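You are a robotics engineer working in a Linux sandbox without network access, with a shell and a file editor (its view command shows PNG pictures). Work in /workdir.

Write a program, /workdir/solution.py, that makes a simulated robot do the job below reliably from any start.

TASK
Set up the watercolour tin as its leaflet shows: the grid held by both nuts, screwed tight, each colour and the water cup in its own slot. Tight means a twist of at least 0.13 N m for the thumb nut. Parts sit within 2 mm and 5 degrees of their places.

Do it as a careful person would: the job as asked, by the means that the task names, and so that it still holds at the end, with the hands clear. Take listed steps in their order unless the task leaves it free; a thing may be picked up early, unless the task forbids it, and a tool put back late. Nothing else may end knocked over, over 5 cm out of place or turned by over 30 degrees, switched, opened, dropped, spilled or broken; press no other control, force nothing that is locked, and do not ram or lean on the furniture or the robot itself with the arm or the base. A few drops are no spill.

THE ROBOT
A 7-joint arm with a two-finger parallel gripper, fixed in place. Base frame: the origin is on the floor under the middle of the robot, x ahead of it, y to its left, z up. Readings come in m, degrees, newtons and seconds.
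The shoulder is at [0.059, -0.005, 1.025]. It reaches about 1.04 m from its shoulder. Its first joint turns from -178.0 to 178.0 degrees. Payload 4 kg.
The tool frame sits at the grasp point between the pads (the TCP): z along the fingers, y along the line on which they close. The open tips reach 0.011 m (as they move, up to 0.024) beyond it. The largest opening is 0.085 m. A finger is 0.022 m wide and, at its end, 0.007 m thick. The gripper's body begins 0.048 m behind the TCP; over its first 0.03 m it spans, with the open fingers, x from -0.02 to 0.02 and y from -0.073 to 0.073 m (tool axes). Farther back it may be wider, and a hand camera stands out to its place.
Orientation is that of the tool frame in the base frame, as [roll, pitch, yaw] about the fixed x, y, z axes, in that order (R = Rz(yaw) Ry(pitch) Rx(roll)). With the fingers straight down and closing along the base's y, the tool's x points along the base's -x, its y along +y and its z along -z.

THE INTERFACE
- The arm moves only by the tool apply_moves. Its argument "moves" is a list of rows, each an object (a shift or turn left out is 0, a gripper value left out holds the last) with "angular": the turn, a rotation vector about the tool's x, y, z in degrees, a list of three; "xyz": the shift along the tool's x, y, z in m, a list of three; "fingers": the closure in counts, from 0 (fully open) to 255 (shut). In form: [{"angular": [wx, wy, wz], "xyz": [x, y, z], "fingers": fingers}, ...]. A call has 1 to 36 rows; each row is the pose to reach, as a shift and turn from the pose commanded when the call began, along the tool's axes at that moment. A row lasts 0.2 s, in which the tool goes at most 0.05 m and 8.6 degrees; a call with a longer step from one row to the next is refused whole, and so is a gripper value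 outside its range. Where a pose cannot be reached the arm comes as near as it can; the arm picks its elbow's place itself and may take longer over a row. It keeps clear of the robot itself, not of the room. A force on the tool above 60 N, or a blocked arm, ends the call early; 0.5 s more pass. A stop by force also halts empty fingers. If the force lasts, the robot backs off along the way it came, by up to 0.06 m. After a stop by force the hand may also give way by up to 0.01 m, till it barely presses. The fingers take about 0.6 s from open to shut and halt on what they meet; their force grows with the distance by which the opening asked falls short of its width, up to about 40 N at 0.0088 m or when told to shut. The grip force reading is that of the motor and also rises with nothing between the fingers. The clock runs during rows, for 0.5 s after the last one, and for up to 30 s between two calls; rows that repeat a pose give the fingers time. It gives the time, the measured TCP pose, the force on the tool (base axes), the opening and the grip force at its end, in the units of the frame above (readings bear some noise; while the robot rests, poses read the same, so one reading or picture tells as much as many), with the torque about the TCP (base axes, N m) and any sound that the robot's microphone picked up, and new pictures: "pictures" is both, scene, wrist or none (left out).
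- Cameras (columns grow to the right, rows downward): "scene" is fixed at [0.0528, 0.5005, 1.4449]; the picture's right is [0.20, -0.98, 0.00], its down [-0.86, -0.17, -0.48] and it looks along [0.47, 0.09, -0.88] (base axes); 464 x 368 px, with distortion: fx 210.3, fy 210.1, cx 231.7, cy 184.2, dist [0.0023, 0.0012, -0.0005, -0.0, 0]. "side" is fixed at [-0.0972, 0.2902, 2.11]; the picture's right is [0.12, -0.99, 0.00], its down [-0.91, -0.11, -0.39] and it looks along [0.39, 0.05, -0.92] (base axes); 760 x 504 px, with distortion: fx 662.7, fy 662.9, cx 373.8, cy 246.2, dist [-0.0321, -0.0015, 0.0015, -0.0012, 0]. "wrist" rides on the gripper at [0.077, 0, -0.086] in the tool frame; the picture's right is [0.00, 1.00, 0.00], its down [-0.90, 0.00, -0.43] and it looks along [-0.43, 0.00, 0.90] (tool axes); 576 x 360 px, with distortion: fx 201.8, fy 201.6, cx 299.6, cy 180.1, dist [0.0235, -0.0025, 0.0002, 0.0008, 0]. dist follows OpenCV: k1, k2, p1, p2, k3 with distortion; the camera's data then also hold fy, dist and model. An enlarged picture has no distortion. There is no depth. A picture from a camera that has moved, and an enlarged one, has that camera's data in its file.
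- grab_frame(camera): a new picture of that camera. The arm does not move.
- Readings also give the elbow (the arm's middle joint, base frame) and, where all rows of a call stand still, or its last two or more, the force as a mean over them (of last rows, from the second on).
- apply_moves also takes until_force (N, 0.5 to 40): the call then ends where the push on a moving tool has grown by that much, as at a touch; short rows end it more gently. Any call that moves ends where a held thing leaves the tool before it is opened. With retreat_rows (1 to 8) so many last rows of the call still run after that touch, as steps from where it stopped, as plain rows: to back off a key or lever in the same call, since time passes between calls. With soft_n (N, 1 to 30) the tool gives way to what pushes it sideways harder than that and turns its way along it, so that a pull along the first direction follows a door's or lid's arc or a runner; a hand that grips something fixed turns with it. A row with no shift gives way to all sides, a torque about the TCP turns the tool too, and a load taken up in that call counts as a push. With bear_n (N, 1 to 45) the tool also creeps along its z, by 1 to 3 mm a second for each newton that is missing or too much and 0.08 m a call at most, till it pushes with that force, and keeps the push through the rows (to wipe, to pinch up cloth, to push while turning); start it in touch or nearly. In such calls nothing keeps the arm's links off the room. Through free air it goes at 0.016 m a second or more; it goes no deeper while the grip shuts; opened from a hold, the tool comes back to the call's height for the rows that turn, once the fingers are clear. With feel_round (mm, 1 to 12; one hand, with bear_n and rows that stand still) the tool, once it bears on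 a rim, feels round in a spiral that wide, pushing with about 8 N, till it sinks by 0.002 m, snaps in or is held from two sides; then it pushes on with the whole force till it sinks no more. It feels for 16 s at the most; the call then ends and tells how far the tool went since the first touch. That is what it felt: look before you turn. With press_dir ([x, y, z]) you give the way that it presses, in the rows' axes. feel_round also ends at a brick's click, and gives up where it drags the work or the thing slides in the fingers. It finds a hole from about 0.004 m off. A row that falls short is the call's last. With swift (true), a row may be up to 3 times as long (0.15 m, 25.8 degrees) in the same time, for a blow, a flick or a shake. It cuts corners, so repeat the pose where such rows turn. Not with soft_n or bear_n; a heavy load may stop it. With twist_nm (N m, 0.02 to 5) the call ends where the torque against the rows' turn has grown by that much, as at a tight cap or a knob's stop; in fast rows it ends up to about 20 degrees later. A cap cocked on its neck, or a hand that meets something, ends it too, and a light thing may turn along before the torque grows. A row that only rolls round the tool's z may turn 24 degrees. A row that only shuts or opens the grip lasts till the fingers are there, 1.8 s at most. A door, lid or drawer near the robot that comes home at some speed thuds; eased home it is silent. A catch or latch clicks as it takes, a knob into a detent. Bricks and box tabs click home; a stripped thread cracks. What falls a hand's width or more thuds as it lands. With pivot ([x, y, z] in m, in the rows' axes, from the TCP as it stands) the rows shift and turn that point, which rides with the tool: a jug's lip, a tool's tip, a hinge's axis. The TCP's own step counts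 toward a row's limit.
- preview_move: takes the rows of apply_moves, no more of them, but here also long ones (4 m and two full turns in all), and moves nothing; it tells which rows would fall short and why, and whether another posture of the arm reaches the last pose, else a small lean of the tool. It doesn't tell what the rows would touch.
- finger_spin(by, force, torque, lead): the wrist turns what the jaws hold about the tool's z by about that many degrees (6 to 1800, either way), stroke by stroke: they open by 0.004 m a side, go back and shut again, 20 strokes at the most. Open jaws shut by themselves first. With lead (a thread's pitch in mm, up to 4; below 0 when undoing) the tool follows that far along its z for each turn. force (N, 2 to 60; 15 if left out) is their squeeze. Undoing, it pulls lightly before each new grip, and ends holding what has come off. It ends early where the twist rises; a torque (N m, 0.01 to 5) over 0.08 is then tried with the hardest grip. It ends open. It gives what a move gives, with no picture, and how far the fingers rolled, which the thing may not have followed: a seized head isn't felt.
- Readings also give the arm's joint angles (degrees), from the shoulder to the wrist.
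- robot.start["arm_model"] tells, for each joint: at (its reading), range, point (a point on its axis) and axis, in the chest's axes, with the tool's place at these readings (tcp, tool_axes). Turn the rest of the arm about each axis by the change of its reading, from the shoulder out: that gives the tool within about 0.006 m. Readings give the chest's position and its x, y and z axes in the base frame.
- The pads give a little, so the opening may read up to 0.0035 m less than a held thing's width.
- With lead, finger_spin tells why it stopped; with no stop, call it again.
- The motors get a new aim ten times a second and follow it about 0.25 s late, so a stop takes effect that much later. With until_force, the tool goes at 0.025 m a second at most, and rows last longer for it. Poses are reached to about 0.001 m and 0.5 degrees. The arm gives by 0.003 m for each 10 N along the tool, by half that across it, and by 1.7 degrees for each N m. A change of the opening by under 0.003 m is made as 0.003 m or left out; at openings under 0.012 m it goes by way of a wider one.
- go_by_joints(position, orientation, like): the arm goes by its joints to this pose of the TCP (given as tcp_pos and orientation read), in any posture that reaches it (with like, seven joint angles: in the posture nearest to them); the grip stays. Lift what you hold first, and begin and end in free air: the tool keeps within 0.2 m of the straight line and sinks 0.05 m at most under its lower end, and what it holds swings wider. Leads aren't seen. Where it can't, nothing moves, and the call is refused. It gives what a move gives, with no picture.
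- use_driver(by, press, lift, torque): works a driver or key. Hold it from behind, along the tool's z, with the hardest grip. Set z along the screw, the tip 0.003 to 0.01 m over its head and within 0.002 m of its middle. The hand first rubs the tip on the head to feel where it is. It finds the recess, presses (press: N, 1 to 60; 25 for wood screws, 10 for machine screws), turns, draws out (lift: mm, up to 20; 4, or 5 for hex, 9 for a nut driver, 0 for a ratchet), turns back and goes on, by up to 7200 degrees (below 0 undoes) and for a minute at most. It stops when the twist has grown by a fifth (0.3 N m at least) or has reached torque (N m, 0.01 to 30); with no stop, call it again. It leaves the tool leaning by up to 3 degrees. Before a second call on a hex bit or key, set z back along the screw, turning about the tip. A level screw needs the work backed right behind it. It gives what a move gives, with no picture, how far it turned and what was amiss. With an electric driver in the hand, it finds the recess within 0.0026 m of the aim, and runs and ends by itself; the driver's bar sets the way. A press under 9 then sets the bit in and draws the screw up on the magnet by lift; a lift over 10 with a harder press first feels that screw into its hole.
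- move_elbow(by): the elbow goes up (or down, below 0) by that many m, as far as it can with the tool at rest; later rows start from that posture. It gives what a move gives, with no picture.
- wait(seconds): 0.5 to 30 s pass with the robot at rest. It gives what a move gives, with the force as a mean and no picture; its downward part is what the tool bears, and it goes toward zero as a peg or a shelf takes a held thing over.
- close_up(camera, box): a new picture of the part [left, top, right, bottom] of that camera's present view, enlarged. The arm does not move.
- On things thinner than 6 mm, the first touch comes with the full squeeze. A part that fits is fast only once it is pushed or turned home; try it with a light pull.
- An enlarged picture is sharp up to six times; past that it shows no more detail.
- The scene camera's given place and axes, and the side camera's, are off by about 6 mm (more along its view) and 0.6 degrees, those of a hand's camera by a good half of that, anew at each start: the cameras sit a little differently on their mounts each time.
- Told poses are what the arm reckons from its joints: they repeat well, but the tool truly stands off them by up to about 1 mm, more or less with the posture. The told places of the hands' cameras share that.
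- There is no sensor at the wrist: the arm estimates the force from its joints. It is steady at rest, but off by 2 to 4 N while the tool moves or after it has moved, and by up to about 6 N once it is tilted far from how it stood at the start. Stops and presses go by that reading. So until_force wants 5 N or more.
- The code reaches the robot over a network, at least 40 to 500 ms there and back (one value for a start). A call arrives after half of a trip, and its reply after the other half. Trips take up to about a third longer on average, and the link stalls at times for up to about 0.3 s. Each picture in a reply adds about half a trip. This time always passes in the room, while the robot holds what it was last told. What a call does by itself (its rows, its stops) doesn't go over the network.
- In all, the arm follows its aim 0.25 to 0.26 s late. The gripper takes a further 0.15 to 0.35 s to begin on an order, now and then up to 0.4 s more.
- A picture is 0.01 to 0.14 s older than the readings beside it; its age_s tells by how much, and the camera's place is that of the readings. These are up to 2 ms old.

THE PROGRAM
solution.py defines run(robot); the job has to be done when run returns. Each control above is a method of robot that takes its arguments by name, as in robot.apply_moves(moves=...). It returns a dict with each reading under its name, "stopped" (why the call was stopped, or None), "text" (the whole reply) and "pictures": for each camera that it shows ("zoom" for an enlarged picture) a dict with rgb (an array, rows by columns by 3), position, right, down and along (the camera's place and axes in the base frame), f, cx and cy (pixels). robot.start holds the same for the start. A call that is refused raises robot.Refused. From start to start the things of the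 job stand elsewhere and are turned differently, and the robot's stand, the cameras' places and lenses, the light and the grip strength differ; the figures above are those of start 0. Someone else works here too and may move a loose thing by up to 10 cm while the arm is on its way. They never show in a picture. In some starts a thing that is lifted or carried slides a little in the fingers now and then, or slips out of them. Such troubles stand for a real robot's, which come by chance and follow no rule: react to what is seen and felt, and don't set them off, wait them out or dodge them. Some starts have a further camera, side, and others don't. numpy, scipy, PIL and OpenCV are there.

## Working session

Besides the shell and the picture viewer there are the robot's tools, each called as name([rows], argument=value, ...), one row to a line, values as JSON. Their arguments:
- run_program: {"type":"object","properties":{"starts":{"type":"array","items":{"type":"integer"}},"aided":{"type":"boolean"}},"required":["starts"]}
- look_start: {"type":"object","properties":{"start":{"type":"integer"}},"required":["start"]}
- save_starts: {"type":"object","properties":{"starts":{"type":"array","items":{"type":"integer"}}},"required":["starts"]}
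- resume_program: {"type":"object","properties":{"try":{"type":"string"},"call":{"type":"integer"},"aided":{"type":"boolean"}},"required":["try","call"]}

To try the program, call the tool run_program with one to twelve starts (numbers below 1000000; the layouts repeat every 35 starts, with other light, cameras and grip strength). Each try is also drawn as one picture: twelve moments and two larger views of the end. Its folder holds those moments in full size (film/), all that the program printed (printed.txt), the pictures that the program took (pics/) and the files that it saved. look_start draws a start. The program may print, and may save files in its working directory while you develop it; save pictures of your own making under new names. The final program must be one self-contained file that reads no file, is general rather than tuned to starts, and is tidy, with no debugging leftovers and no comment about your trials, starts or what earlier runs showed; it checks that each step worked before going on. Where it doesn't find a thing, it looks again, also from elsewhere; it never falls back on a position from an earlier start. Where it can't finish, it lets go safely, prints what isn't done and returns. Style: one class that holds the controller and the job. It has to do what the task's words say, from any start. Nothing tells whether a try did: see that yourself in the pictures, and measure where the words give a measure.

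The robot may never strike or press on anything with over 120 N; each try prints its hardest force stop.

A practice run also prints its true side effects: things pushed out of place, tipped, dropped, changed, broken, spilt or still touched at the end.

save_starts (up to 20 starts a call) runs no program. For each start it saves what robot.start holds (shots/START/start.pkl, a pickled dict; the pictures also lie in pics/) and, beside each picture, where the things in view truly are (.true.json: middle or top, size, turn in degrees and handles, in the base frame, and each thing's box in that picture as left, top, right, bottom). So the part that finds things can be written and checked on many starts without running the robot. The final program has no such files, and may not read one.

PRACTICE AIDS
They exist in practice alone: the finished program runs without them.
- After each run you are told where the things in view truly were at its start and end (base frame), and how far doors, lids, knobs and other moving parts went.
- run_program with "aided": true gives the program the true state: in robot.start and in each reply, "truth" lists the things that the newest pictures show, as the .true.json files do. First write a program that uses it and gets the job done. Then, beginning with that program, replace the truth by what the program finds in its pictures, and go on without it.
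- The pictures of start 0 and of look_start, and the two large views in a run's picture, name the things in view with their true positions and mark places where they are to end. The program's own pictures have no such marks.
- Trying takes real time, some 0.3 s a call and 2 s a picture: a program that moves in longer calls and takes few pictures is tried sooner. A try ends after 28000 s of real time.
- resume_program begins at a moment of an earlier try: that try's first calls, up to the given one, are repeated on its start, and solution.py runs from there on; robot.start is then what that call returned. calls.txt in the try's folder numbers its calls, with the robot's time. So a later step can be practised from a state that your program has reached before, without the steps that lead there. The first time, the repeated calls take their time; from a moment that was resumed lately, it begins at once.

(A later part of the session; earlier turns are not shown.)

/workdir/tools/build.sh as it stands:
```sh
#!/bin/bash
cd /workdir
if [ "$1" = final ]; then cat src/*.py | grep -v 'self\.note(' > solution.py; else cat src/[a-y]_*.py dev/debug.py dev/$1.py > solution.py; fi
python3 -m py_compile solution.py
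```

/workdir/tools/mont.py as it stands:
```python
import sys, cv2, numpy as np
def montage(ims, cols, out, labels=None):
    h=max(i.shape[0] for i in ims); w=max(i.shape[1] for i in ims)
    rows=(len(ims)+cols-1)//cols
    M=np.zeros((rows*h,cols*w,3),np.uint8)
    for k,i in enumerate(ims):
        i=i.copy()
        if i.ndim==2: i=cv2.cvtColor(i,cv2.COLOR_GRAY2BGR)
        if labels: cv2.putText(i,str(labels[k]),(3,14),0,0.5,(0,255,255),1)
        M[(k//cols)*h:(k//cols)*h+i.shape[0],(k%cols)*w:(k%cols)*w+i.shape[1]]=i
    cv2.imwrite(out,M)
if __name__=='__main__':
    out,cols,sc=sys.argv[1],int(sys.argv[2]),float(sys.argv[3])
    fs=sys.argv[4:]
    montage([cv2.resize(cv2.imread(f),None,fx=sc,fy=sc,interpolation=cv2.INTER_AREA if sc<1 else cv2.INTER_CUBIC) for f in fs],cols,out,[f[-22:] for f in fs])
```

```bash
        return [body_of(PLACES[name].model, self.grid @ PLACES[name].pose, margin) for name in self.placed - {but}]

    def fixtures(self, ribs=True):
        """Table, boards, tin, grid and what is in it, as blocks."""
        solids = [block(self.tin @ shift(z=-0.1), (3, 3, 0.2)),
                  block(self.tin @ shift(z=FLOOR / 2), (0.28, 0.15, FLOOR))]
        for side in (1, -1):
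            solids += [block(self.tin @ shift(side * 0.1385, 0, RIM / 2), (0.003, 0.15, RIM)),
                       block(self.tin @ shift(0, side * 0.0735, RIM / 2), (0.28, 0.003, RIM))]
        if self.grid is not None and not (self.held and self.held.model is GRID):
            solids.append(body_of(GRID, self.grid))
            solids += [block(self.grid @ rib.pose, 2 * rib.half) for rib in GRID.solids if ribs]
        return solids + self.boards + self.placed_parts()

    def obstacles(self, target=None):
        """Everything but the target. Unseen space to the left and right of the work counts as wall."""
        solids = self.fixtures(ribs=not (target and target.model is GRID))
        solids += [body_of(p.model, p.pose) for p in self.parts if p is not target]
        if self.leaflet is not None:
            solids.append(block(self.leaflet @ LEAFLET.slab, (0.44, 0.3, 0.06)))
        for side in (1, -1):
            extent = max([0.42] + [side * mapped(inverse(self.tin), p.pose[:3, 3])[0] for p in self.parts])
            solids.append(block(self.tin @ shift(side * (extent + 0.32)), (0.4, 2, 2)))
        return solids

    def ground_at(self, point):
        """The height of whatever lies under a point; half-way up near an edge."""
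        around, heights = point + 0.01 * spokes(8), np.full(8, self.tin[2, 3])
        for plate in self.boards + [body_of(GRID, self.grid)]:
            over = np.all(np.abs(mapped(plate.back, around))[:, :2] < plate.half[:2], axis=1)
            heights[over] = np.maximum(heights[over], plate.pose[2, 3] + plate.half[2])
        return heights.mean()

    # ------------------------------------------------------------ getting to know the table

    def face_tin(self):
        """Bring the arm into its working posture above the tin, looking round for it if need be."""
        tins = [find_tin(view_of(picture), self.shoulder) for picture in self.robot.start["pictures"].values()]
        bearings = [heading(tin[:3, 3] - self.shoulder) for tin in tins if tin is not None]
        bearings += [heading(self.tool[:3, 3] - self.shoulder) + swing for swing in (0, 45, -45, 90, -90)]
        rise = self.shoulder[2] + 0.08 - self.tool[2, 3]
        self.send([self.drawn_in(self.tool, share * rise, share * 0.1) for share in np.linspace(0.125, 1, 8)], OPEN)
        for bearing in bearings:
            tool = placed(pointing_down(bearing, 20), self.shoulder + mapped(turn(Z, bearing), (0.39, 0, 0.08)))
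            angles = Rotation.from_matrix(tool[:3, :3]).as_euler("xyz", degrees=True)
            try:
                self.read(self.robot.go_by_joints(position=tool[:3, 3].tolist(), orientation=angles.tolist(),
                                                  like=[float(bearing), 10, 0, 85, 0, 65, 0]))
            except self.robot.Refused:
                continue
            view = self.overview()
            self.tin = find_tin(view, self.shoulder)
            if self.tin is not None:
                floor = face_points((0.35, 0.17, 2 * FLOOR), 2, 1)
                self.white = np.median(face_colours(view, self.tin, floor, Z), axis=0)
                return
        raise Trouble("the tin is nowhere to be seen")

    def calibrate(self):
        """Find how the camera sits on the hand, from the tin seen from three sides and from the fingertips."""
        views, tips = [], []
        for x, y, height, yaw, pitch in ((-0.08, -0.02, 0.2, 170, 0), (0.08, -0.02, 0.2, 10, 0),
                                         (0, 0.02, 0.22, 90, 30)):
            self.go_above(x, y, height, yaw, pitch)
            views.append(self.look(mapped(self.tin, (0.3 * x, 0, 0)), 1.15 * height))
        for gap in (OPEN, 0.035):
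            self.set_gap(gap)
            tips.append(self.look(mapped(self.tool, (0, 0, tip_reach(gap) - 0.008)), 0.025 + gap / 2))
        values, score = calibration(views, tips, self.tin)
        self.note("calibrate", values, score, calibration_scene(views, tips, self.tin, values))
        if score < SURE:
            raise Trouble("the views of the tin do not agree")
        self.lens.pose, self.lens.calibrated = self.lens.pose @ nudged(np.eye(4), values[:6]), True
        self.tin = nudged(self.tin, values[6:])

    def map_table(self):
        """Find tin, grid, boards and leaflet from high above."""
        for x, y, height in ((0, -0.05, 0.46), (-0.15, -0.08, 0.42), (0.15, -0.08, 0.42)):
            self.go_above(x, y, height, pitch=18)
            view = self.overview()
            cover = view.hand + [body_of(GRID, self.grid)] * ("grid" in self.done)
            tin = refined(view, TIN, self.tin, (4, 3, 2), cover, ON_TABLE)
            if agreement(view, TIN, tin, cover) < SURE:
                tin = find_tin(view, self.shoulder)
                if tin is None:
                    continue
                tin = placed(tin, ground_point(view, shown_at(view, tin[:3, 3]), self.tin[2, 3]))
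                tin = refined(view, TIN, tin, (4, 3, 2), view.hand, ON_TABLE)
            grid = tin @ inverse(self.tin) @ self.grid if "grid" in self.done else find_grid(view, tin)
            self.tin, self.boards, self.leaflet = tin, find_boards(view, tin), find_leaflet(view, tin)
            self.note("map", view, grid)
            if grid is not None:
                self.grid, self.grounds = facing(grid, self.shoulder), ground_colours(view, tin)
                return
        raise Trouble("the tin or the grid is nowhere to be seen")

    def missing(self):
        """The kinds of part of which not all have been seen well."""
        seen = [p.model for p in self.parts if p.score > SURE] + [PLACES[name].model for name in self.placed]
        return [model for model in (PAN, CUP, NUT)
                if sum(m is model for m in seen) < sum(place.model is model for place in PLACES.values())]

    def survey(self):
        """Find every loose thing anew: on the table and, if one is still lacking, in the tin."""
        self.map_table()
        self.parts = []
        for x, y in ((-0.36, -0.13), (0, -0.13), (0.33, -0.13), (0.33, 0.05), (0, 0.05), (-0.3, 0.03)):
            if self.missing():
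                self.go_above(x, y, 0.38)
                view = self.look(mapped(self.tin, (x, y + 0.03, 0)), 0.37)
                known = [body_of(TIN, self.tin, 0.004), body_of(GRID, self.grid, 0.008)]
                known += [block(self.leaflet @ LEAFLET.slab, (0.44, 0.3, 0.05))] if self.leaflet is not None else []
                self.search(view, known, functools.partial(oddness, view, *self.grounds))
        if self.missing() and "grid" in self.done:
            view = self.look_into_tin()
            self.search(view, self.placed_parts(margin=0.004),
                        lambda scale, _: changes(view, self.grid, self.empty_grid, scale))

    def search(self, view, known, odd_pixels):
        """Have a close look at everything small and unknown that stands out in a picture."""
        ground = self.tin[2, 3]
        scale = view.f / (view.pose[2, 3] - ground) / 1000
        mask = covered(view, known + [body_of(p.model, p.pose, 0.006) for p in self.parts if p.score > SURE])
        mask |= cv2.dilate(covered(view, view.hand).astype(np.uint8), np.ones((15, 15))) > 0
        odd = odd_pixels(scale, mask) * ~mask
        self.note("search", view, odd, scale)
        for uv in spots(odd, scale)[:16]:
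            point = ground_point(view, uv, ground + 0.016)
            sure = [body_of(p.model, p.pose) for p in self.parts if p.score > SURE]
            if (self.missing() and in_picture(view, uv, 15) and np.linalg.norm((point - self.shoulder)[:2]) < 1
                    and all(distance_to(solid, point) > 0.006 for solid in sure)):
                close = self.look(point, 0.1)
                sighting = recognise(close, point, self.ground_at(point), blockers=close.hand)
                sighting.pose = rested(close, sighting, self.fixtures())
                self.note("sighting", close, point, sighting)
                self.record(sighting)

    def record(self, sighting):
        """Add a part to the loose ones, unless it is a poor second sight of a known part or of a slot."""
        middle = sighting.pose[:3, 3]
        for name, place in PLACES.items():
            offset = np.linalg.norm((mapped(self.grid, place.pose[:3, 3]) - middle)[:2])
            if offset < 0.005 and (name in self.placed or sighting.pose[2, 2] < -0.9):
                return
        rivals = [p for p in self.parts if np.linalg.norm((p.pose[:3, 3] - middle)[:2]) < 0.017]
        if sighting.score > max([LIKELY] + [p.score for p in rivals]):
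            self.parts = [p for p in self.parts if all(p is not rival for rival in rivals)] + [sighting]

    def choose(self, name):
        """The loose part that belongs in a place. The pans share out the colours among them."""
        found = sorted((p for p in self.parts if p.model is PLACES[name].model), key=lambda p: -p.score)
        if name in PAINTS and found:
            names = [n for n in PAINTS if n not in self.placed]
            costs = [[paint_mismatch(p.paint, n) + 5 * max(SURE - p.score, 0) for n in names] for p in found]
            found = [found[row] for row, column in zip(*linear_sum_assignment(costs)) if names[column] == name
                     and costs[row][column] < min(paint_mismatch(found[row].paint, n) for n in PAINTS) + 2]
        if not found:
            raise Trouble(f"the {name} is nowhere to be seen")
        return found[0]

    # ------------------------------------------------------------ taking and setting down

    def best_grip(self, part):
        """The cheapest grip that is in reach and clear of everything else, or None."""
        obstacles, best = self.obstacles(part), None
        grips = [g for g in (rib_grips(part.pose) if part.model is GRID else grips_for(part))
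                 if in_reach(g.tool, self.shoulder) and in_reach(g.tool @ shift(z=-STAND_OFF), self.shoulder)]
        for grip in grips:
            grip.cost += 0.03 * np.linalg.norm(rotation_vector(inverse(self.tool) @ grip.tool))
            grip.cost += 0.2 * max(abs(lean_and_roll(grip.tool, self.shoulder)[1]) - 110, 0)
        for grip in sorted(grips, key=lambda g: g.cost):
            if best and grip.cost > best.cost:
                break
            across = 2 * np.abs(mapped(inverse(grip.tool) @ part.pose, corners(part.model))[:, 1]).max()
            path = [grip.tool @ shift(z=-back) for back in (0, 0.012, 0.03, STAND_OFF)]
            closed = clearance(hand_points(grip.width), path[:1], obstacles)
            for spare in (0.014, 0.008, 0.005) if closed > 0.001 else ():
                opening = round((grip.width if part.model is GRID else across) + spare, 3)
                room = min(clearance(hand_points(opening), path, obstacles), closed)
                cost = grip.cost + 6000 * max(0.003 - room, 0) + 0.4 / spare - 0.4 / 0.014
                if room > 0.001 and (best is None or cost < best.cost):
                    best = Rec(tool=grip.tool, width=grip.width, final=grip.final, cost=cost, opening=opening)
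        return best

    def next_pick(self, name):
        """The part to pick up next and its grip: the one for this place, or a neighbour that is in its way."""
        wanted = self.choose(name)
        for part in sorted(self.parts, key=lambda p: np.linalg.norm(p.pose[:3, 3] - wanted.pose[:3, 3])):
            grip = self.best_grip(part) if close_to(part.pose, wanted.pose, 0.08, 180) else None
            if grip:
                grip.final &= part is wanted
                return part, grip
        raise Trouble(f"there is no way to grip the {name}")

    def pinch(self, part, grip, squeeze):
        """Go down on a part from the stand-off, close the fingers on it and lift it."""
        self.move(grip.tool @ shift(z=-0.03), grip.opening)
        if self.feel(grip.tool, 8, 0.004) > 0.002:
            self.let_go(0)
            raise Trouble(f"the fingers met something above the {part.model.name}")
        self.set_gap(grip.width - squeeze)
        self.note("pinch", part, grip)
        if abs(self.gap - grip.width + 0.0005) > 0.0025:
            self.let_go(max(grip.opening - self.gap, 0.004))
            raise Trouble(f"the fingers missed the {part.model.name}")
        self.held = Rec(model=part.model, pose=squared(part.model, inverse(self.tool) @ part.pose), gap=self.gap)
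        self.parts = [p for p in self.parts if p is not part]
        self.lift(0.05)

    def let_go(self, spare, back=STAND_OFF):
        """Open the fingers a little and draw them back."""
        self.held = None
        if spare:
            self.set_gap(self.gap + spare)
        self.send([self.tool @ shift(z=-share * back) for share in (0.1, 0.35, 0.7, 1, 1)])

    def observe(self, part):
        """Bring a part's pose and colour up to date from where the hand is."""
        view = self.look(part.pose[:3, 3], 0.08)
        ground = max(lowest(part.model, part.pose), self.tin[2, 3])
        sighting = recognise(view, part.pose[:3, 3], ground, (part.model,), view.hand, part.pose)
        sighting.pose = rested(view, sighting, self.fixtures())
        self.note("observe", part, sighting, view)
        if sighting.score < LIKELY:
            raise Trouble(f"the {part.model.name} is not where it was")
        part.pose, part.score = sighting.pose, sighting.score
        if part.model is PAN and sighting.paint.trust >= part.paint.trust:
            part.paint = sighting.paint

    def take(self, name):
        """Get a part into the hand, upright and square. One that lies badly is set down on a board first."""
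        for _ in range(12):
            part, planned = self.next_pick(name)
            self.travel(planned.tool @ shift(z=-STAND_OFF), planned.opening)
            self.observe(part)
            same, grip = self.next_pick(name)
            if same is part and close_to(grip.tool, planned.tool, 0.012, 16):
                self.pinch(part, grip, 0.006)
                if grip.final:
                    return
                part.pose = self.set_down()
                self.parts.append(part)
        raise Trouble(f"the {name} could not be taken upright")

    def parking_poses(self):
        """Tool poses that stand the held part on a board, as nearly upright as the hand can turn it; best first."""
        model, hold, options = self.held.model, self.held.pose, []
        pitch, points = release_pitch(hold)[0], hand_points(round(self.gap + 0.012, 3))
        obstacles, others = self.obstacles(), [body_of(p.model, p.pose) for p in self.parts]
        others += [body_of(TIN, self.tin), body_of(GRID, self.grid)]
        for board, x, y in itertools.product(self.boards, (-0.6, -0.2, 0.2, 0.6), (-0.55, 0, 0.55)):
            spot = mapped(board.pose, board.half * (x, y, 1))
            cost = 1000 * max(0.06 - min(distance_to(solid, spot) for solid in others), 0)
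            cost += 400 * max(abs(np.linalg.norm((spot - self.shoulder)[:2]) - 0.53) - 0.1, 0)
            cost += 20 * np.linalg.norm(spot - self.tool[:3, 3])
            for roll in (0, 45, -45, 90, -90):
                tool = pointing_down(heading(spot - self.shoulder) + roll, pitch)
                bottom = min(lowest(model, tool @ hold), mapped(tool, points)[:, 2].min() - 0.001)
                tool = placed(tool, spot - mapped(tool, hold[:3, 3]) * (1, 1, 0) - bottom * Z)
                if in_reach(tool, self.shoulder) and in_reach(raised(tool, 0.05), self.shoulder):
                    options.append((cost + 0.02 * abs(roll), tool))
        return (tool for _, tool in sorted(options, key=lambda option: option[0])
                if clearance(points, [raised(tool, 0.002), tool @ shift(z=-STAND_OFF)], obstacles) > 0.001)

    def set_down(self):
        """Put the held thing down, the grid where it came from and a part on a board. Gives its pose."""
        model, hold = self.held.model, self.held.pose
        tool = self.grid @ inverse(hold) if model is GRID else next(self.parking_poses(), None)
        if tool is None:
            raise Trouble("there is no free place to set a part down")
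        self.travel(raised(tool, 0.035))
        self.feel(raised(tool, 0.006), 8, 0.005)
        self.feel(raised(tool, -0.001))
        pose = self.tool @ hold
        self.let_go(0.012)
        self.note("set_down", model, pose)
        return pose if model is GRID else settled(model, pose, self.ground_at(pose[:3, 3]))

    def measure_hold(self, view):
        """Find how the held thing sits between the pads, where it may have slid or swung."""
        model, pads, fits = self.held.model, self.tool @ shift(z=tip_reach(self.gap) - 0.005), []
        reaches, spread = ((4, 3, 2, 1, 0.7), FREE) if model is GRID else ((2, 1.5, 1, 0.7, 0.5), (2, 2, 2, 3, 4, 3))
        for x, z, swing in itertools.product((0, 0.004, -0.004), (0, 0.004), (0, 10, -10)):
            guess = pads @ shift(x, 0, z) @ turn(Y, swing) @ inverse(pads) @ self.tool @ self.held.pose
            pose = refined(view, model, guess, reaches, view.hand, spread)
            fits.append((agreement(view, model, pose, view.hand) + 0.03 * (x == z == swing == 0), pose))
        score, pose = max(fits, key=lambda fit: fit[0])
        self.note("hold", inverse(self.tool) @ pose, score, view)
        if score < LIKELY:
            raise Trouble(f"the {model.name} does not sit in the fingers as it should")
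        self.held.pose = inverse(self.tool) @ pose
        return body_of(model, pose, 0.001)

    # ------------------------------------------------------------ the grid

    def take_grid(self):
        part = Rec(model=GRID, pose=self.grid)
        for _ in range(3):
            planned = self.best_grip(part)
            if planned is None:
                break
            self.travel(planned.tool @ shift(z=-STAND_OFF), planned.opening)
            view = self.look(mapped(planned.tool, (0.02, 0, 0.03)), 0.15)
            self.grid = part.pose = refined(view, GRID, self.grid, (6, 4, 3, 2, 1, 1), view.hand, (8, 8, 8, 4, 4, 8))
            self.note("fit", "grid", view, [(GRID, self.grid, view.hand)])
            if agreement(view, GRID, self.grid, view.hand) < SURE:
                raise Trouble("the grid is not where it was")
            grip = self.best_grip(part)
            if grip and close_to(grip.tool, planned.tool, 0.012, 16):
                return self.pinch(part, grip, 0.01)
        raise Trouble("there is no way to grip the grid")

    def grid_tool(self, height):
        """The tool pose that holds the grid over the studs, at a height above the tin's floor."""
        poses = [self.tin @ shift(z=FLOOR + height) @ turn(Z, half) @ inverse(self.held.pose) for half in (0, 180)]
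        return min(poses, key=lambda pose: angle_between(pose[:3, 0], self.tool[:3, 0]))

    def aim_grid(self, height):
        """Hold the grid above the studs and measure both it and the tin."""
        self.move(self.grid_tool(height))
        view = self.look(mapped(self.tool, (0.02, 0, 0.035)), 0.13)
        cover = view.hand + [self.measure_hold(view)]
        tin = refined(view, TIN, self.tin, (3, 2, 1.5, 1, 0.7), cover, (2, 2, 1, 0.01, 0.01, 1))
        self.note("fit", "held grid", view, [(GRID, self.tool @ self.held.pose, view.hand), (TIN, tin, cover)])
        if agreement(view, TIN, tin, cover) < SURE:
            raise Trouble("the tin is not where it was")
        self.tin = tin

    def fit_grid(self):
        self.take_grid()
        self.travel(self.grid_tool(0.045), step=0.025)
        self.aim_grid(0.03)
        for offset in NUDGES:
            self.aim_grid(STUD_TOP)
            goal = self.tin @ shift(*offset) @ inverse(self.tin) @ self.grid_tool(0)
            self.feel(raised(goal, STUD_TOP - FLOOR + 0.002))
            self.note("error", self.tin @ shift(z=FLOOR))
            left = self.feel(raised(goal, -0.003))
            self.note("error", self.tin @ shift(z=FLOOR))
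            if left < 0.006:
                break
        else:
            raise Trouble("the grid does not go onto the studs")
        self.let_go(0.012)
        self.grid = self.tin @ shift(z=FLOOR)
        view = self.look_into_tin()
        grid = refined(view, GRID, self.grid, (4, 3, 2, 1, 1), view.hand)
        tin = refined(view, TIN, self.tin, (3, 2, 1.5, 1, 0.7), view.hand + [body_of(GRID, grid)], LEVEL)
        self.note("fit", "seated grid", view, [(GRID, grid, view.hand), (TIN, tin, view.hand)])
        self.note("pose", "grid in tin", inverse(tin) @ grid)
        if agreement(view, GRID, grid, view.hand) < SURE or not close_to(grid, tin @ shift(z=FLOOR), 0.004, 1.2):
            raise Trouble("the grid does not lie flat on the studs")
        self.follow_grid(view, view.hand)
        self.empty_grid, view.frame = view, self.grid

    def follow_grid(self, view, cover):
        """Bring the pose of the seated grid, and of the tin with it, up to date."""
        cover = cover + self.placed_parts(margin=0.001)
        grid = refined(view, GRID, self.grid, (3, 2, 1.5, 1, 0.7, 0.5), cover, (2, 2, 1, 0.01, 0.01, 1))
        self.note("grid", view, grid, cover)
        if agreement(view, GRID, grid, cover) < LIKELY:
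            raise Trouble("the tin is not where it was")
        self.grid, self.tin = grid, raised(grid, self.tin[2, 3] - grid[2, 3])

    # ------------------------------------------------------------ nuts, pans and cup

    def seating_tool(self, name):
        """The tool pose that has the held part in its place."""
        place, hold = self.grid @ PLACES[name].pose, self.held.pose
        tool = self.grid @ pointing_down(0 if self.held.model is CUP else 90)
        if self.held.model is not NUT:
            tool = min((place @ turn(Z, half) @ inverse(hold) for half in (0, 180)),
                       key=lambda pose: angle_between(pose[:3, 0], tool[:3, 0]))
        return placed(tool, place[:3, 3] - tool[:3, :3] @ hold[:3, 3])

    def aim(self, name, height):
        """Hold the part above its place and measure both. Gives the tool pose that seats it."""
        for _ in range(3):
            goal = self.seating_tool(name)
            self.move(raised(goal, height))
            view = self.look(mapped(self.tool, self.held.pose[:3, 3]) - 0.012 * Z, 0.08)
            self.follow_grid(view, view.hand + [self.measure_hold(view)])
            offset, tilt = (0.0015, 4) if self.held.model is NUT else (0.008, 8)
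            if abs(self.held.pose[0, 3]) > offset or angle_between(self.held.pose[:3, 2], -Z) > tilt:
                raise Trouble(f"the {name} sits askew in the fingers")
            if close_to(goal, self.seating_tool(name), 0.004, 3):
                break
        return self.seating_tool(name)

    def offset_from_place(self, name, view):
        """Where a part shows at or above its place, in that place's axes; None if it doesn't."""
        model, place = PLACES[name].model, self.grid @ PLACES[name].pose
        cover = view.hand + [body_of(GRID, self.grid)] + self.placed_parts(but=name)
        poses = [refined(view, model, raised(place, rise), (2, 1.5, 1, 0.7, 0.5), cover, (2, 2, 3, 4, 4, 4))
                 for rise in (0, 0.003, 0.006)]
        best = max((judged(view, model, pose, cover) for pose in poses), key=lambda sighting: sighting.score)
        self.note("placed", name, view, best, cover, inverse(place) @ best.pose)
        return inverse(place) @ best.pose if best.score > LIKELY else None

    def is_seated(self, name):
        offset = self.offset_from_place(name, self.look(mapped(self.grid, PLACES[name].pose[:3, 3]), 0.07))
        return (offset is not None and np.hypot(*offset[:2, 3]) < 0.0025 and offset[2, 3] < 0.003
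                and angle_between(offset[:3, 2], Z) < 6)

    def fit_part(self, name):
        """Lower a pan or the cup into its slot."""
        self.take(name)
        self.travel(raised(self.seating_tool(name), 0.045))
        for offset in NUDGES:
            goal = self.aim(name, 0.026)
            goal = self.grid @ shift(*offset) @ inverse(self.grid) @ goal
            self.move(raised(goal, PLATE + 0.004))
            self.note("error", self.grid @ PLACES[name].pose)
            left = self.feel(raised(goal, 0.0015))
            self.note("error", self.grid @ PLACES[name].pose)
            if left < 0.002:
                break
        else:
            raise Trouble(f"the {name} does not go into its slot")
        self.let_go(0.005)
        if not self.is_seated(name):
            raise Trouble(f"the {name} does not sit in its slot")
        self.placed.add(name)

    def spin(self, degrees):
        """Turn the nut between the fingers, then lift the hand and unwind the wrist. True if the nut got tight."""
        wrist = self.reply["joint angles"][-1]
        self.held = None
        self.read(self.robot.finger_spin(by=degrees, force=15, torque=NUT_TORQUE, lead=NUT_PITCH))
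        self.note("spin")
        tight = "rose to the torque" in self.reply["text"]
        self.let_go(0, 0.025)
        winding = wrist - self.reply["joint angles"][-1]
        rolls = np.linspace(0, winding, int(abs(winding) / 8) + 2)[1:]
        self.follow([placed(turn(Z, roll) @ self.tool, self.tool[:3, 3]) for roll in rolls], 0.034)
        return tight

    def start_nut(self, name):
        """Stand a nut on its stud and give it its first turns."""
        self.take(name)
        self.travel(raised(self.seating_tool(name), 0.045))
        goal = raised(self.aim(name, 0.024), STUD_TOP - FLOOR - PLATE)
        self.move(raised(goal, 0.003))
        self.note("error", self.grid @ PLACES[name].pose)
        self.feel(raised(goal, -0.004))
        self.note("error", self.grid @ PLACES[name].pose)
        self.placed.add(name)
        self.spin(720)

    def fit_nut(self, name):
        """Run a nut down its stud till it is seen on the grid and has twice taken the full twist."""
        if name not in self.placed:
            self.start_nut(name)
        tight = 0
        for _ in range(8):
            tool = self.grid @ PLACES[name].pose @ pointing_down(90) @ shift(z=NUT.tip_depth - tip_reach(0.022))
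            self.travel(raised(tool, 0.025), 0.034)
            view = self.look(mapped(self.grid, PLACES[name].pose[:3, 3]), 0.08)
            self.follow_grid(view, view.hand + [body_of(NUT, self.grid @ PLACES[name].pose @ shift(z=0.006))])
            offset = self.offset_from_place(name, view)
            if offset is None or np.hypot(*offset[:2, 3]) > 0.004:
                self.placed.remove(name)
                raise Trouble(f"the {name} is not on its stud")
            if tight >= 2 and offset[2, 3] < 0.0025:
                return
            tool = placed(tool, mapped(self.grid, PLACES[name].pose[:3, 3]) - tool[:3, 2] * (tip_reach(0.022) - NUT.tip_depth))
            tool = raised(tool, max(offset[2, 3], 0))
            self.move(raised(tool, 0.012))
            if self.feel(tool, 8, 0.003) > 0.002:
                self.let_go(0)
                raise Trouble(f"the fingers met something above the {name}")
            tight = tight + 1 if self.spin(90 if tight else 1800) else 0
        raise Trouble(f"the {name} does not get tight")

    # ------------------------------------------------------------ the whole job

    def steps_left(self):
        return [name for name in ("grid", *PLACES) if name not in self.done]

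    def take_stock(self):
        """Empty the hand and find everything anew."""
        if self.held:
            self.lift(0.03)
            self.set_down()
        if not self.lens.calibrated:
            self.face_tin()
            self.calibrate()
        self.survey()

    def inspect(self):
        """Look over the finished tin from above; a part that does not sit right is to be done again."""
        view = self.look_into_tin()
        self.follow_grid(view, view.hand)
        self.go_above(0, 0, 0.19)
        amiss = [name for name in PLACES if not self.is_seated(name)]
        self.done -= set(amiss)
        self.placed -= {name for name in amiss if PLACES[name].model is not NUT}
        if amiss:
            raise Trouble("not seated: " + ", ".join(amiss))

    def work(self):
        """Do the leaflet's steps in their order; after a mishap, take stock and go on."""
        failures, unsure = collections.Counter(), True
        while self.steps_left() and failures[self.steps_left()[0]] < TRIES:
            name = self.steps_left()[0]
            try:
                if unsure:
                    self.take_stock()
                    unsure = False
                if name == "grid":
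                    self.fit_grid()
                elif PLACES[name].model is NUT:
                    self.fit_nut(name)
                else:
                    self.fit_part(name)
                self.done.add(name)
                self.note("done", name)
                if not self.steps_left():
                    self.inspect()
            except (Trouble, self.robot.Refused) as trouble:
                print(f"Setback at the {name}: {trouble}.")
                self.note("trouble", name, trouble)
                failures[name], unsure = failures[name] + 1, True
        if self.steps_left():
            self.give_up()
        else:
            print("The tin is set up.")

    def give_up(self):
        """Lower what is held till it touches, let go and lift the hand clear."""
        print("Not done:", ", ".join(self.steps_left()))
        try:
            if self.held:
                self.feel(raised(self.tool, self.tin[2, 3] - mapped(self.tool, self.held.pose[:3, 3])[2]))
                self.let_go(0.012)
            self.lift(0.08)
        except (Trouble, self.robot.Refused) as trouble:
            print(f"The hand may not be clear: {trouble}.")
E
cat > src/z_run.py <<'E'


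def run(robot):
    TinSetter(robot).work()
E
python3 - <<'E'
p='/workdir/src/a_geom.py'; s=open(p).read()
s=s.replace('''def aligning(a, b):''','''def close_to(a, b, distance, degrees):
    change = inverse(a) @ b
    return np.linalg.norm(change[:3, 3]) <= distance and np.linalg.norm(rotation_vector(change)) <= degrees


def aligning(a, b):''')
open(p,'w').write(s)
p='/workdir/src/f_grip.py'; s=open(p).read()
s=s.replace("STAND_OFF = 0.055\n","STAND_OFF = 0.055\nNUDGES = ((0, 0), (0, 0), (0, 0.0006), (0, -0.0006), (0.0006, 0), (-0.0006, 0))\n")
s+='''

def rib_grips(grid):
    """Grips on either rib of the grid, best with the camera looking at the nearer stud hole."""
    grips = []
    for side, outward, pitch in itertools.product((1, -1), (1, -1), (0, 8, -8, 16, -16, 24, -24)):
        tip = shift(side * RIB_X, 0, PLATE + 0.003 + 0.011 * np.sin(np.radians(abs(pitch))))
        tool = grid @ tip @ pointing_down(90 - 90 * side * outward, pitch) @ shift(z=-tip_reach(0.004))
        grips.append(Rec(tool=tool, width=0.004, final=True, cost=abs(pitch) + 30 * (outward < 0)))
    return grips


def squared(model, hold):
    """A thing's pose in the tool's axes once the pads have pushed it to the middle and square."""
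    axes = np.vstack([hold[:3, :3].T, -hold[:3, :3].T])
    round_side = model is NUT and abs(hold[1, 2]) < 0.7
    across = unit(Y - hold[:3, 2] * hold[1, 2]) if round_side else axes[axes[:, 1].argmax()]
    return placed(aligning(across, Y) @ hold, hold[:3, 3] * (1, 0, 1))
'''
open(p,'w').write(s)
p='/workdir/dev/debug.py'; s=open(p).read()
old=s[s.index("        elif kind == 'hold':"):s.index("        elif kind == 'error':")]
new='''        elif kind == 'hold':
            say(h, 'score %.2f' % a[1], 'pos', a[0][:3, 3] * 1000, 'change', (a[0][:3, 3] - self.held.pose[:3, 3]) * 1000, rotation_vector(a[0] @ inverse(self.held.pose)), draw(a[2], [(self.held.model, self.tool @ a[0], a[2].hand)], 'hold'))
        elif kind == 'grid':
            v, g, c = a; say(h, 'score %.2f' % agreement(v, GRID, g, c), len(visible_edges(v, GRID, g, c)[0]), 'change', six(inverse(self.grid) @ g), draw(v, [(GRID, g, c)], 'follow'))
        elif kind == 'placed':
            n, v, s, c, o = a; say(h, n, 'score %.2f' % s.score, six(o), draw(v, [(s.model, s.pose, c)], 'placed'))
        elif kind == 'trouble':
            say(h, '!!!', *a, '|', self.reply['stopped'])
'''
s=s.replace(old,new)
s=s.replace("say(h, a[0].model.name, 'tilt %.0f' % angle_between(a[0].pose[:3, 2], Z))","say(h, a[0].name, 'tilt %.0f' % angle_between(a[1][:3, 2], Z), 'low %.1f' % (1000 * lowest(*a)))")
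s=s.replace("table=self.table_colour, wood=self.wood_colour,","table=self.grounds[0], wood=self.grounds[1],")
s=s.replace("s.pose[:3, 3] * 1000, draw(v, [(s.model, s.pose, v.hand)], 'sighting'))","s.pose[:3, 3] * 1000, s.paint.rgb if s.paint else '', draw(v, [(s.model, s.pose, v.hand)], 'sighting'))")
s=s.replace("pic=getattr(view, 'pic', None), ","pic=getattr(view, 'pic', None), ").replace("if k not in ('rgb', 'levels')}","if k not in ('rgb', 'levels', 'pic')}")
open(p,'w').write(s)
E
cat > dev/m3.py <<'E'
def run(robot):
    t0 = time.time(); j = Dev(Spy(robot)); j.work(); print('sim %.0f s, real %.0f s, cpu %.0f s' % (j.reply['time_s'], time.time() - t0, time.process_time()))
E
tools/build.sh m3; python3 -m pyflakes solution.py 2>/dev/null | head; df -h /workdir | tail -1; du -sh runs
```

```text
/dev/vda        252G  2.3G   79G   3% /
742M	runs
```

run_program(starts=[0,9], aided=true)

```text
start 0: the program crashed; ended at 33 s after 16 calls; force stops 0; side effects: none; picture: runs/014_start0/film.png
truly, at the start (base frame, m): studio paint tin middle [0.43, 0.496, 0.749], turned -44.0 degrees; pan grid middle [0.223, 0.709, 0.76], turned -45.0 degrees; water cup middle [0.111, 0.634, 0.763], turned 41.0 degrees; yellow paint pan middle [0.697, 0.349, 0.757], turned 175.0 degrees; orange paint pan middle [0.442, 0.323, 0.748], turned -59.0 degrees; red paint pan middle [0.636, 0.429, 0.757], turned 42.0 degrees; pink paint pan middle [0.636, 0.184, 0.757], turned 102.0 degrees; purple paint pan middle [0.682, 0.285, 0.757], turned 7.0 degrees; blue paint pan middle [0.526, 0.286, 0.757], turned -156.0 degrees; teal paint pan middle [0.495, 0.162, 0.748], turned -130.0 degrees; green paint pan middle [0.752, 0.194, 0.753], turned -142.0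 degrees; brown paint pan middle [0.7, 0.232, 0.757], turned -53.0 degrees; black paint pan middle [0.569, 0.37, 0.757], turned -176.0 degrees; thumb nut middle [0.189, 0.558, 0.756], turned 82.0 degrees; thumb nut middle [0.321, 0.416, 0.747], turned -171.0 degrees; pan board middle [0.624, 0.262, 0.744], turned -45.0 degrees
truly, at the end (base frame, m): studio paint tin middle [0.43, 0.496, 0.749], turned -44.0 degrees; pan grid middle [0.223, 0.709, 0.76], turned -45.0 degrees; water cup middle [0.111, 0.634, 0.763], turned 41.0 degrees; yellow paint pan middle [0.697, 0.349, 0.757], turned 175.0 degrees; orange paint pan middle [0.442, 0.323, 0.748], turned -59.0 degrees; red paint pan middle [0.636, 0.429, 0.757], turned 42.0 degrees; pink paint pan middle [0.636, 0.184, 0.757], turned 102.0 degrees; purple paint pan middle [0.682, 0.285, 0.757], turned 7.0 degrees; blue paint pan middle [0.526, 0.286, 0.757], turned -156.0 degrees; teal paint pan middle [0.495, 0.162, 0.748], turned -130.0 degrees; green paint pan middle [0.752, 0.194, 0.753], turned -142.0 degrees; brown paint pan middle [0.7, 0.232, 0.757], turned -53.0 degrees; black paint pan middle [0.569, 0.37, 0.757], turned -176.0 degrees; thumb nut middle [0.189, 0.558, 0.756], turned 82.0 degrees; thumb nut middle [0.321, 0.416, 0.747], turned -171.0 degrees
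Traceback (most recent call last):
  File "solution.py", line 1606, in run
    t0 = time.time(); j = Dev(Spy(robot)); j.work(); print('sim %.0f s, real %.0f s, cpu %.0f s' % (j.reply['time_s'], time.time() - t0, time.process_time()))
                                           ~~~~~~^^
  File "solution.py", line 1507, in work
    self.take_stock()
    ~~~~~~~~~~~~~~~^^
  File "solution.py", line 1487, in take_stock
    self.survey()
    ~~~~~~~~~~~^^
  File "solution.py", line 1104, in survey
    self.map_table()
    ~~~~~~~~~~~~~~^^
  File "solution.py", line 1080, in map_table
    cover = view.hand + [body_of(GRID, self.grid)] * ("grid" in self.done)
                         ~~~~~~~^^^^^^^^^^^^^^^^^
  File "solution.py", line 223, in body_of
    return block(pose @ shift(z=model.size[2] / 2 * (model is GRID or model is TIN)), model.size + margin)
                 ~~~~~^~~~~~~~~~~~~~~~~~~~~~~~~~~~~~~~~~~~~~~~~~~~~~~~~~~~~~~~~~~~~~
ValueError: matmul: Input operand 0 does not have enough dimensions (has 0, gufunc core with signature (n?,k),(k,m?)->(n?,m?) requires 1)

start 9: the program crashed; ended at 30 s after 16 calls; force stops 0; side effects: none; picture: runs/014_start9/film.png
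truly, at the start (base frame, m): studio paint tin middle [0.44, 0.417, 0.749], turned -45.0 degrees; pan grid middle [0.236, 0.64, 0.76], turned -49.0 degrees; water cup middle [0.054, 0.567, 0.754], turned -63.0 degrees; yellow paint pan middle [0.608, 0.371, 0.751], turned 143.0 degrees; orange paint pan middle [0.75, 0.228, 0.757], turned 136.0 degrees; red paint pan middle [0.459, 0.563, 0.748], turned -138.0 degrees; pink paint pan middle [0.64, -0.015, 0.748], turned -88.0 degrees; purple paint pan middle [0.523, 0.504, 0.748], turned -126.0 degrees; blue paint pan middle [0.458, 0.171, 0.757], turned 5.0 degrees; teal paint pan middle [0.531, 0.258, 0.757], turned 135.0 degrees; green paint pan middle [0.755, 0.12, 0.748], turned -168.0 degrees; brown paint pan middle [0.7, 0.162, 0.757], turned -53.0 degrees; black paint pan middle [0.362, 0.296, 0.748], turned -93.0 degrees; thumb nut middle [0.165, 0.59, 0.756], turned 46.0 degrees; thumb nut middle [0.144, 0.462, 0.747], turned -36.0 degrees; grid board middle [0.211, 0.618, 0.744], turned -49.0 degrees
truly, at the end (base frame, m): studio paint tin middle [0.44, 0.417, 0.749], turned -45.0 degrees; pan grid middle [0.236, 0.64, 0.76], turned -49.0 degrees; water cup middle [0.054, 0.567, 0.754], turned -63.0 degrees; yellow paint pan middle [0.608, 0.371, 0.751], turned 143.0 degrees; orange paint pan middle [0.75, 0.228, 0.757], turned 136.0 degrees; red paint pan middle [0.459, 0.563, 0.748], turned -138.0 degrees; pink paint pan middle [0.64, -0.015, 0.748], turned -88.0 degrees; purple paint pan middle [0.523, 0.504, 0.748], turned -126.0 degrees; blue paint pan middle [0.458, 0.171, 0.757], turned 5.0 degrees; teal paint pan middle [0.531, 0.258, 0.757], turned 135.0 degrees; green paint pan middle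 [0.755, 0.12, 0.748], turned -168.0 degrees; brown paint pan middle [0.7, 0.162, 0.757], turned -53.0 degrees; black paint pan middle [0.362, 0.296, 0.748], turned -93.0 degrees; thumb nut middle [0.165, 0.59, 0.756], turned 46.0 degrees; thumb nut middle [0.144, 0.462, 0.747], turned -36.0 degrees; watercolour tin leaflet middle [0.646, 0.581, 0.873], turned -48.0 degrees
Traceback (most recent call last):
  File "solution.py", line 1606, in run
    t0 = time.time(); j = Dev(Spy(robot)); j.work(); print('sim %.0f s, real %.0f s, cpu %.0f s' % (j.reply['time_s'], time.time() - t0, time.process_time()))
                                           ~~~~~~^^
  File "solution.py", line 1507, in work
    self.take_stock()
    ~~~~~~~~~~~~~~~^^
  File "solution.py", line 1487, in take_stock
    self.survey()
    ~~~~~~~~~~~^^
  File "solution.py", line 1104, in survey
    self.map_table()
    ~~~~~~~~~~~~~~^^
  File "solution.py", line 1080, in map_table
    cover = view.hand + [body_of(GRID, self.grid)] * ("grid" in self.done)
                         ~~~~~~~^^^^^^^^^^^^^^^^^
  File "solution.py", line 223, in body_of
    return block(pose @ shift(z=model.size[2] / 2 * (model is GRID or model is TIN)), model.size + margin)
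                 ~~~~~^~~~~~~~~~~~~~~~~~~~~~~~~~~~~~~~~~~~~~~~~~~~~~~~~~~~~~~~~~~~~~
ValueError: matmul: Input operand 0 does not have enough dimensions (has 0, gufunc core with signature (n?,k),(k,m?)->(n?,m?) requires 1)
```

```bash
cd /workdir; sed -i 's|cover = view.hand + \[body_of(GRID, self.grid)\] \* ("grid" in self.done)|cover = view.hand + ([body_of(GRID, self.grid)] if "grid" in self.done else [])|' src/y_job.py; tools/build.sh m3; wc -l src/*
```

```text
  100 src/a_geom.py
  134 src/b_shapes.py
  129 src/c_fit.py
  183 src/d_find.py
   86 src/e_hand.py
   74 src/f_grip.py
  173 src/g_search.py
  658 src/y_job.py
    4 src/z_run.py
 1541 total
```

run_program(starts=[0], aided=true)

```text
start 0: the program ran to its end; ended at 447 s after 240 calls; force stops 0; side effects: none; picture: runs/015_start0/film.png
truly, at the start (base frame, m): studio paint tin middle [0.43, 0.496, 0.749], turned -44.0 degrees; pan grid middle [0.223, 0.709, 0.76], turned -45.0 degrees; water cup middle [0.111, 0.634, 0.763], turned 41.0 degrees; yellow paint pan middle [0.697, 0.349, 0.757], turned 175.0 degrees; orange paint pan middle [0.442, 0.323, 0.748], turned -59.0 degrees; red paint pan middle [0.636, 0.429, 0.757], turned 42.0 degrees; pink paint pan middle [0.636, 0.184, 0.757], turned 102.0 degrees; purple paint pan middle [0.682, 0.285, 0.757], turned 7.0 degrees; blue paint pan middle [0.526, 0.286, 0.757], turned -156.0 degrees; teal paint pan middle [0.495, 0.162, 0.748], turned -130.0 degrees; green paint pan middle [0.752, 0.194, 0.753], turned -142.0 degrees; brown paint pan middle [0.7, 0.232, 0.757], turned -53.0 degrees; black paint pan middle [0.569, 0.37, 0.757], turned -176.0 degrees; thumb nut middle [0.189, 0.558, 0.756], turned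 82.0 degrees; thumb nut middle [0.321, 0.416, 0.747], turned -171.0 degrees; pan board middle [0.624, 0.262, 0.744], turned -45.0 degrees
truly, at the end (base frame, m): studio paint tin middle [0.43, 0.496, 0.749], turned -44.0 degrees; pan grid middle [0.43, 0.496, 0.755], turned -44.0 degrees; water cup middle [0.111, 0.634, 0.763], turned 41.0 degrees; yellow paint pan middle [0.697, 0.349, 0.757], turned 175.0 degrees; orange paint pan middle [0.442, 0.323, 0.748], turned -59.0 degrees; red paint pan middle [0.636, 0.429, 0.757], turned 42.0 degrees; pink paint pan middle [0.636, 0.184, 0.757], turned 102.0 degrees; purple paint pan middle [0.682, 0.285, 0.757], turned 7.0 degrees; blue paint pan middle [0.526, 0.286, 0.757], turned -156.0 degrees; teal paint pan middle [0.495, 0.162, 0.748], turned -130.0 degrees; green paint pan middle [0.752, 0.194, 0.753], turned -142.0 degrees; brown paint pan middle [0.7, 0.232, 0.757], turned -53.0 degrees; black paint pan middle [0.569, 0.37, 0.757], turned -176.0 degrees; thumb nut middle [0.189, 0.558, 0.756], turned 82.0 degrees; thumb nut middle [0.321, 0.416, 0.747], turned -171.0 degrees; watercolour tin leaflet middle [0.652, 0.673, 0.873], turned -32.0 degrees
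Setback at the grid: the tin is not where it was.
Setback at the grid: the tin is not where it was.
Setback at the grid: the tin is not where it was.
Setback at the grid: the tin is not where it was.
Setback at the grid: the tin is not where it was.
Setback at the grid: the tin is not where it was.
Not done: grid, left nut, right nut, yellow pan, orange pan, red pan, pink pan, purple pan, blue pan, teal pan, green pan, brown pan, black pan, water cup
sim 447 s, real 494 s, cpu 123 s
```

```bash
cd /workdir; cut -c1-180 runs/015_start0/log.txt | sed -n 1,44p; python3 tools/mont.py view/m1.png 2 0.8 $(ls runs/015_start0/v*held_grid.jpg | head -2) $(ls runs/015_start0/v*_hold.jpg | head -1) $(ls runs/015_start0/v*_map.jpg | sed -n 2p)
```

```text
14 30s calibrate [-3.52 -1.36  3.29 -0.36  0.15  0.11 -2.22  0.24 -5.53 -0.    0.   -0.04] 0.9567077082251487 v000
16 33s map boards 2 [('tin', 0.85), ('grid', 0.98), ('leaflet', 0.75)] v005
18 40s search 2 v006
19 40s sighting nut score 0.91 tilt 1 [189.54 557.15 753.07]  v007
20 40s sighting cup score 0.96 tilt 1 [111.22 633.86 760.53]  v008
22 46s search 6 v009
23 46s sighting pan score 0.94 tilt 0 [526.19 284.1  756.52] [0.17 0.27 0.61] v010
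24 46s sighting pan score 0.95 tilt 1 [441.43 321.85 748.64] [0.83 0.47 0.18] v011
25 46s sighting nut score 0.84 tilt 5 [321.31 416.05 748.21]  v012
26 46s sighting pan score 0.95 tilt 0 [569.7  368.51 756.85] [0.16 0.15 0.16] v013
28 55s search 5 v014
29 55s sighting pan score 0.76 tilt 16 [752.65 193.18 753.44] [0.15 0.37 0.16] v015
30 55s sighting pan score 0.93 tilt 1 [636.64 183.57 757.03] [0.82 0.44 0.59] v016
31 55s sighting pan score 0.94 tilt 1 [494.72 161.8  748.97] [0.22 0.56 0.6 ] v017
32 55s sighting pan score 0.95 tilt 0 [683.15 284.7  757.03] [0.37 0.23 0.52] v018
33 55s sighting pan score 0.94 tilt 1 [701.07 231.79 757.04] [0.39 0.25 0.18] v019
35 64s search 3 v020
36 64s sighting pan score 0.95 tilt 1 [635.75 429.64 757.  ] [0.73 0.29 0.29] v021
37 64s sighting pan score 0.90 tilt 5 [696.2  348.23 758.13] [0.86 0.75 0.33] v022
39 72s fit grid [0.95] v023
42 78s pinch grid final cost 2 open 0.018 gap 0.0040 f 36 lean/roll [-0.  0.  0.] -118.0 err [-0.19  0.1   0.63 -0.05 -0.14 -0.14]
46 85s hold score 0.87 pos [-57.38  -0.33  33.18] change [-0.15 -0.33  0.14] [-0.38  0.07  0.13] v024
46 85s fit held grid [0.84, 0.0] v025
46 85s trouble !!! grid the tin is not where it was | None
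52 97s set_down grid tilt 0 low 744.8
54 101s map boards 2 [('tin', 0.85), ('grid', 0.98), ('leaflet', 0.8)] v026
56 108s search 2 v027
57 108s sighting nut score 0.91 tilt 1 [189.13 557.51 754.27]  v028
58 108s sighting cup score 0.96 tilt 1 [111.12 633.86 760.97]  v029
60 115s search 6 v030
61 115s sighting pan score 0.95 tilt 0 [526.8  283.49 755.16] [0.2  0.31 0.69] v031
62 115s sighting pan score 0.95 tilt 1 [441.15 321.71 749.37] [0.91 0.51 0.2 ] v032
63 115s sighting nut score 0.94 tilt 1 [320.68 415.45 747.74]  v033
64 115s sighting pan score 0.96 tilt 0 [570.49 368.11 755.24] [0.16 0.16 0.16] v034
66 124s search 5 v035
67 124s sighting pan score 0.74 tilt 16 [752.47 192.61 753.72] [0.15 0.37 0.15] v036
68 124s sighting pan score 0.92 tilt 1 [636.9  183.27 755.99] [0.78 0.41 0.56] v037
69 124s sighting pan score 0.94 tilt 0 [494.73 161.58 748.76] [0.2  0.54 0.57] v038
70 124s sighting pan score 0.95 tilt 0 [683.64 284.64 755.59] [0.38 0.24 0.53] v039
71 124s sighting pan score 0.94 tilt 1 [701.52 231.52 755.83] [0.41 0.27 0.2 ] v040
73 134s search 3 v041
74 134s sighting pan score 0.95 tilt 1 [636.13 430.22 755.61] [0.71 0.28 0.28] v042
75 134s sighting pan score 0.90 tilt 2 [696.86 348.86 756.41] [0.88 0.76 0.33] v043
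77 142s fit grid [0.96] v044
```

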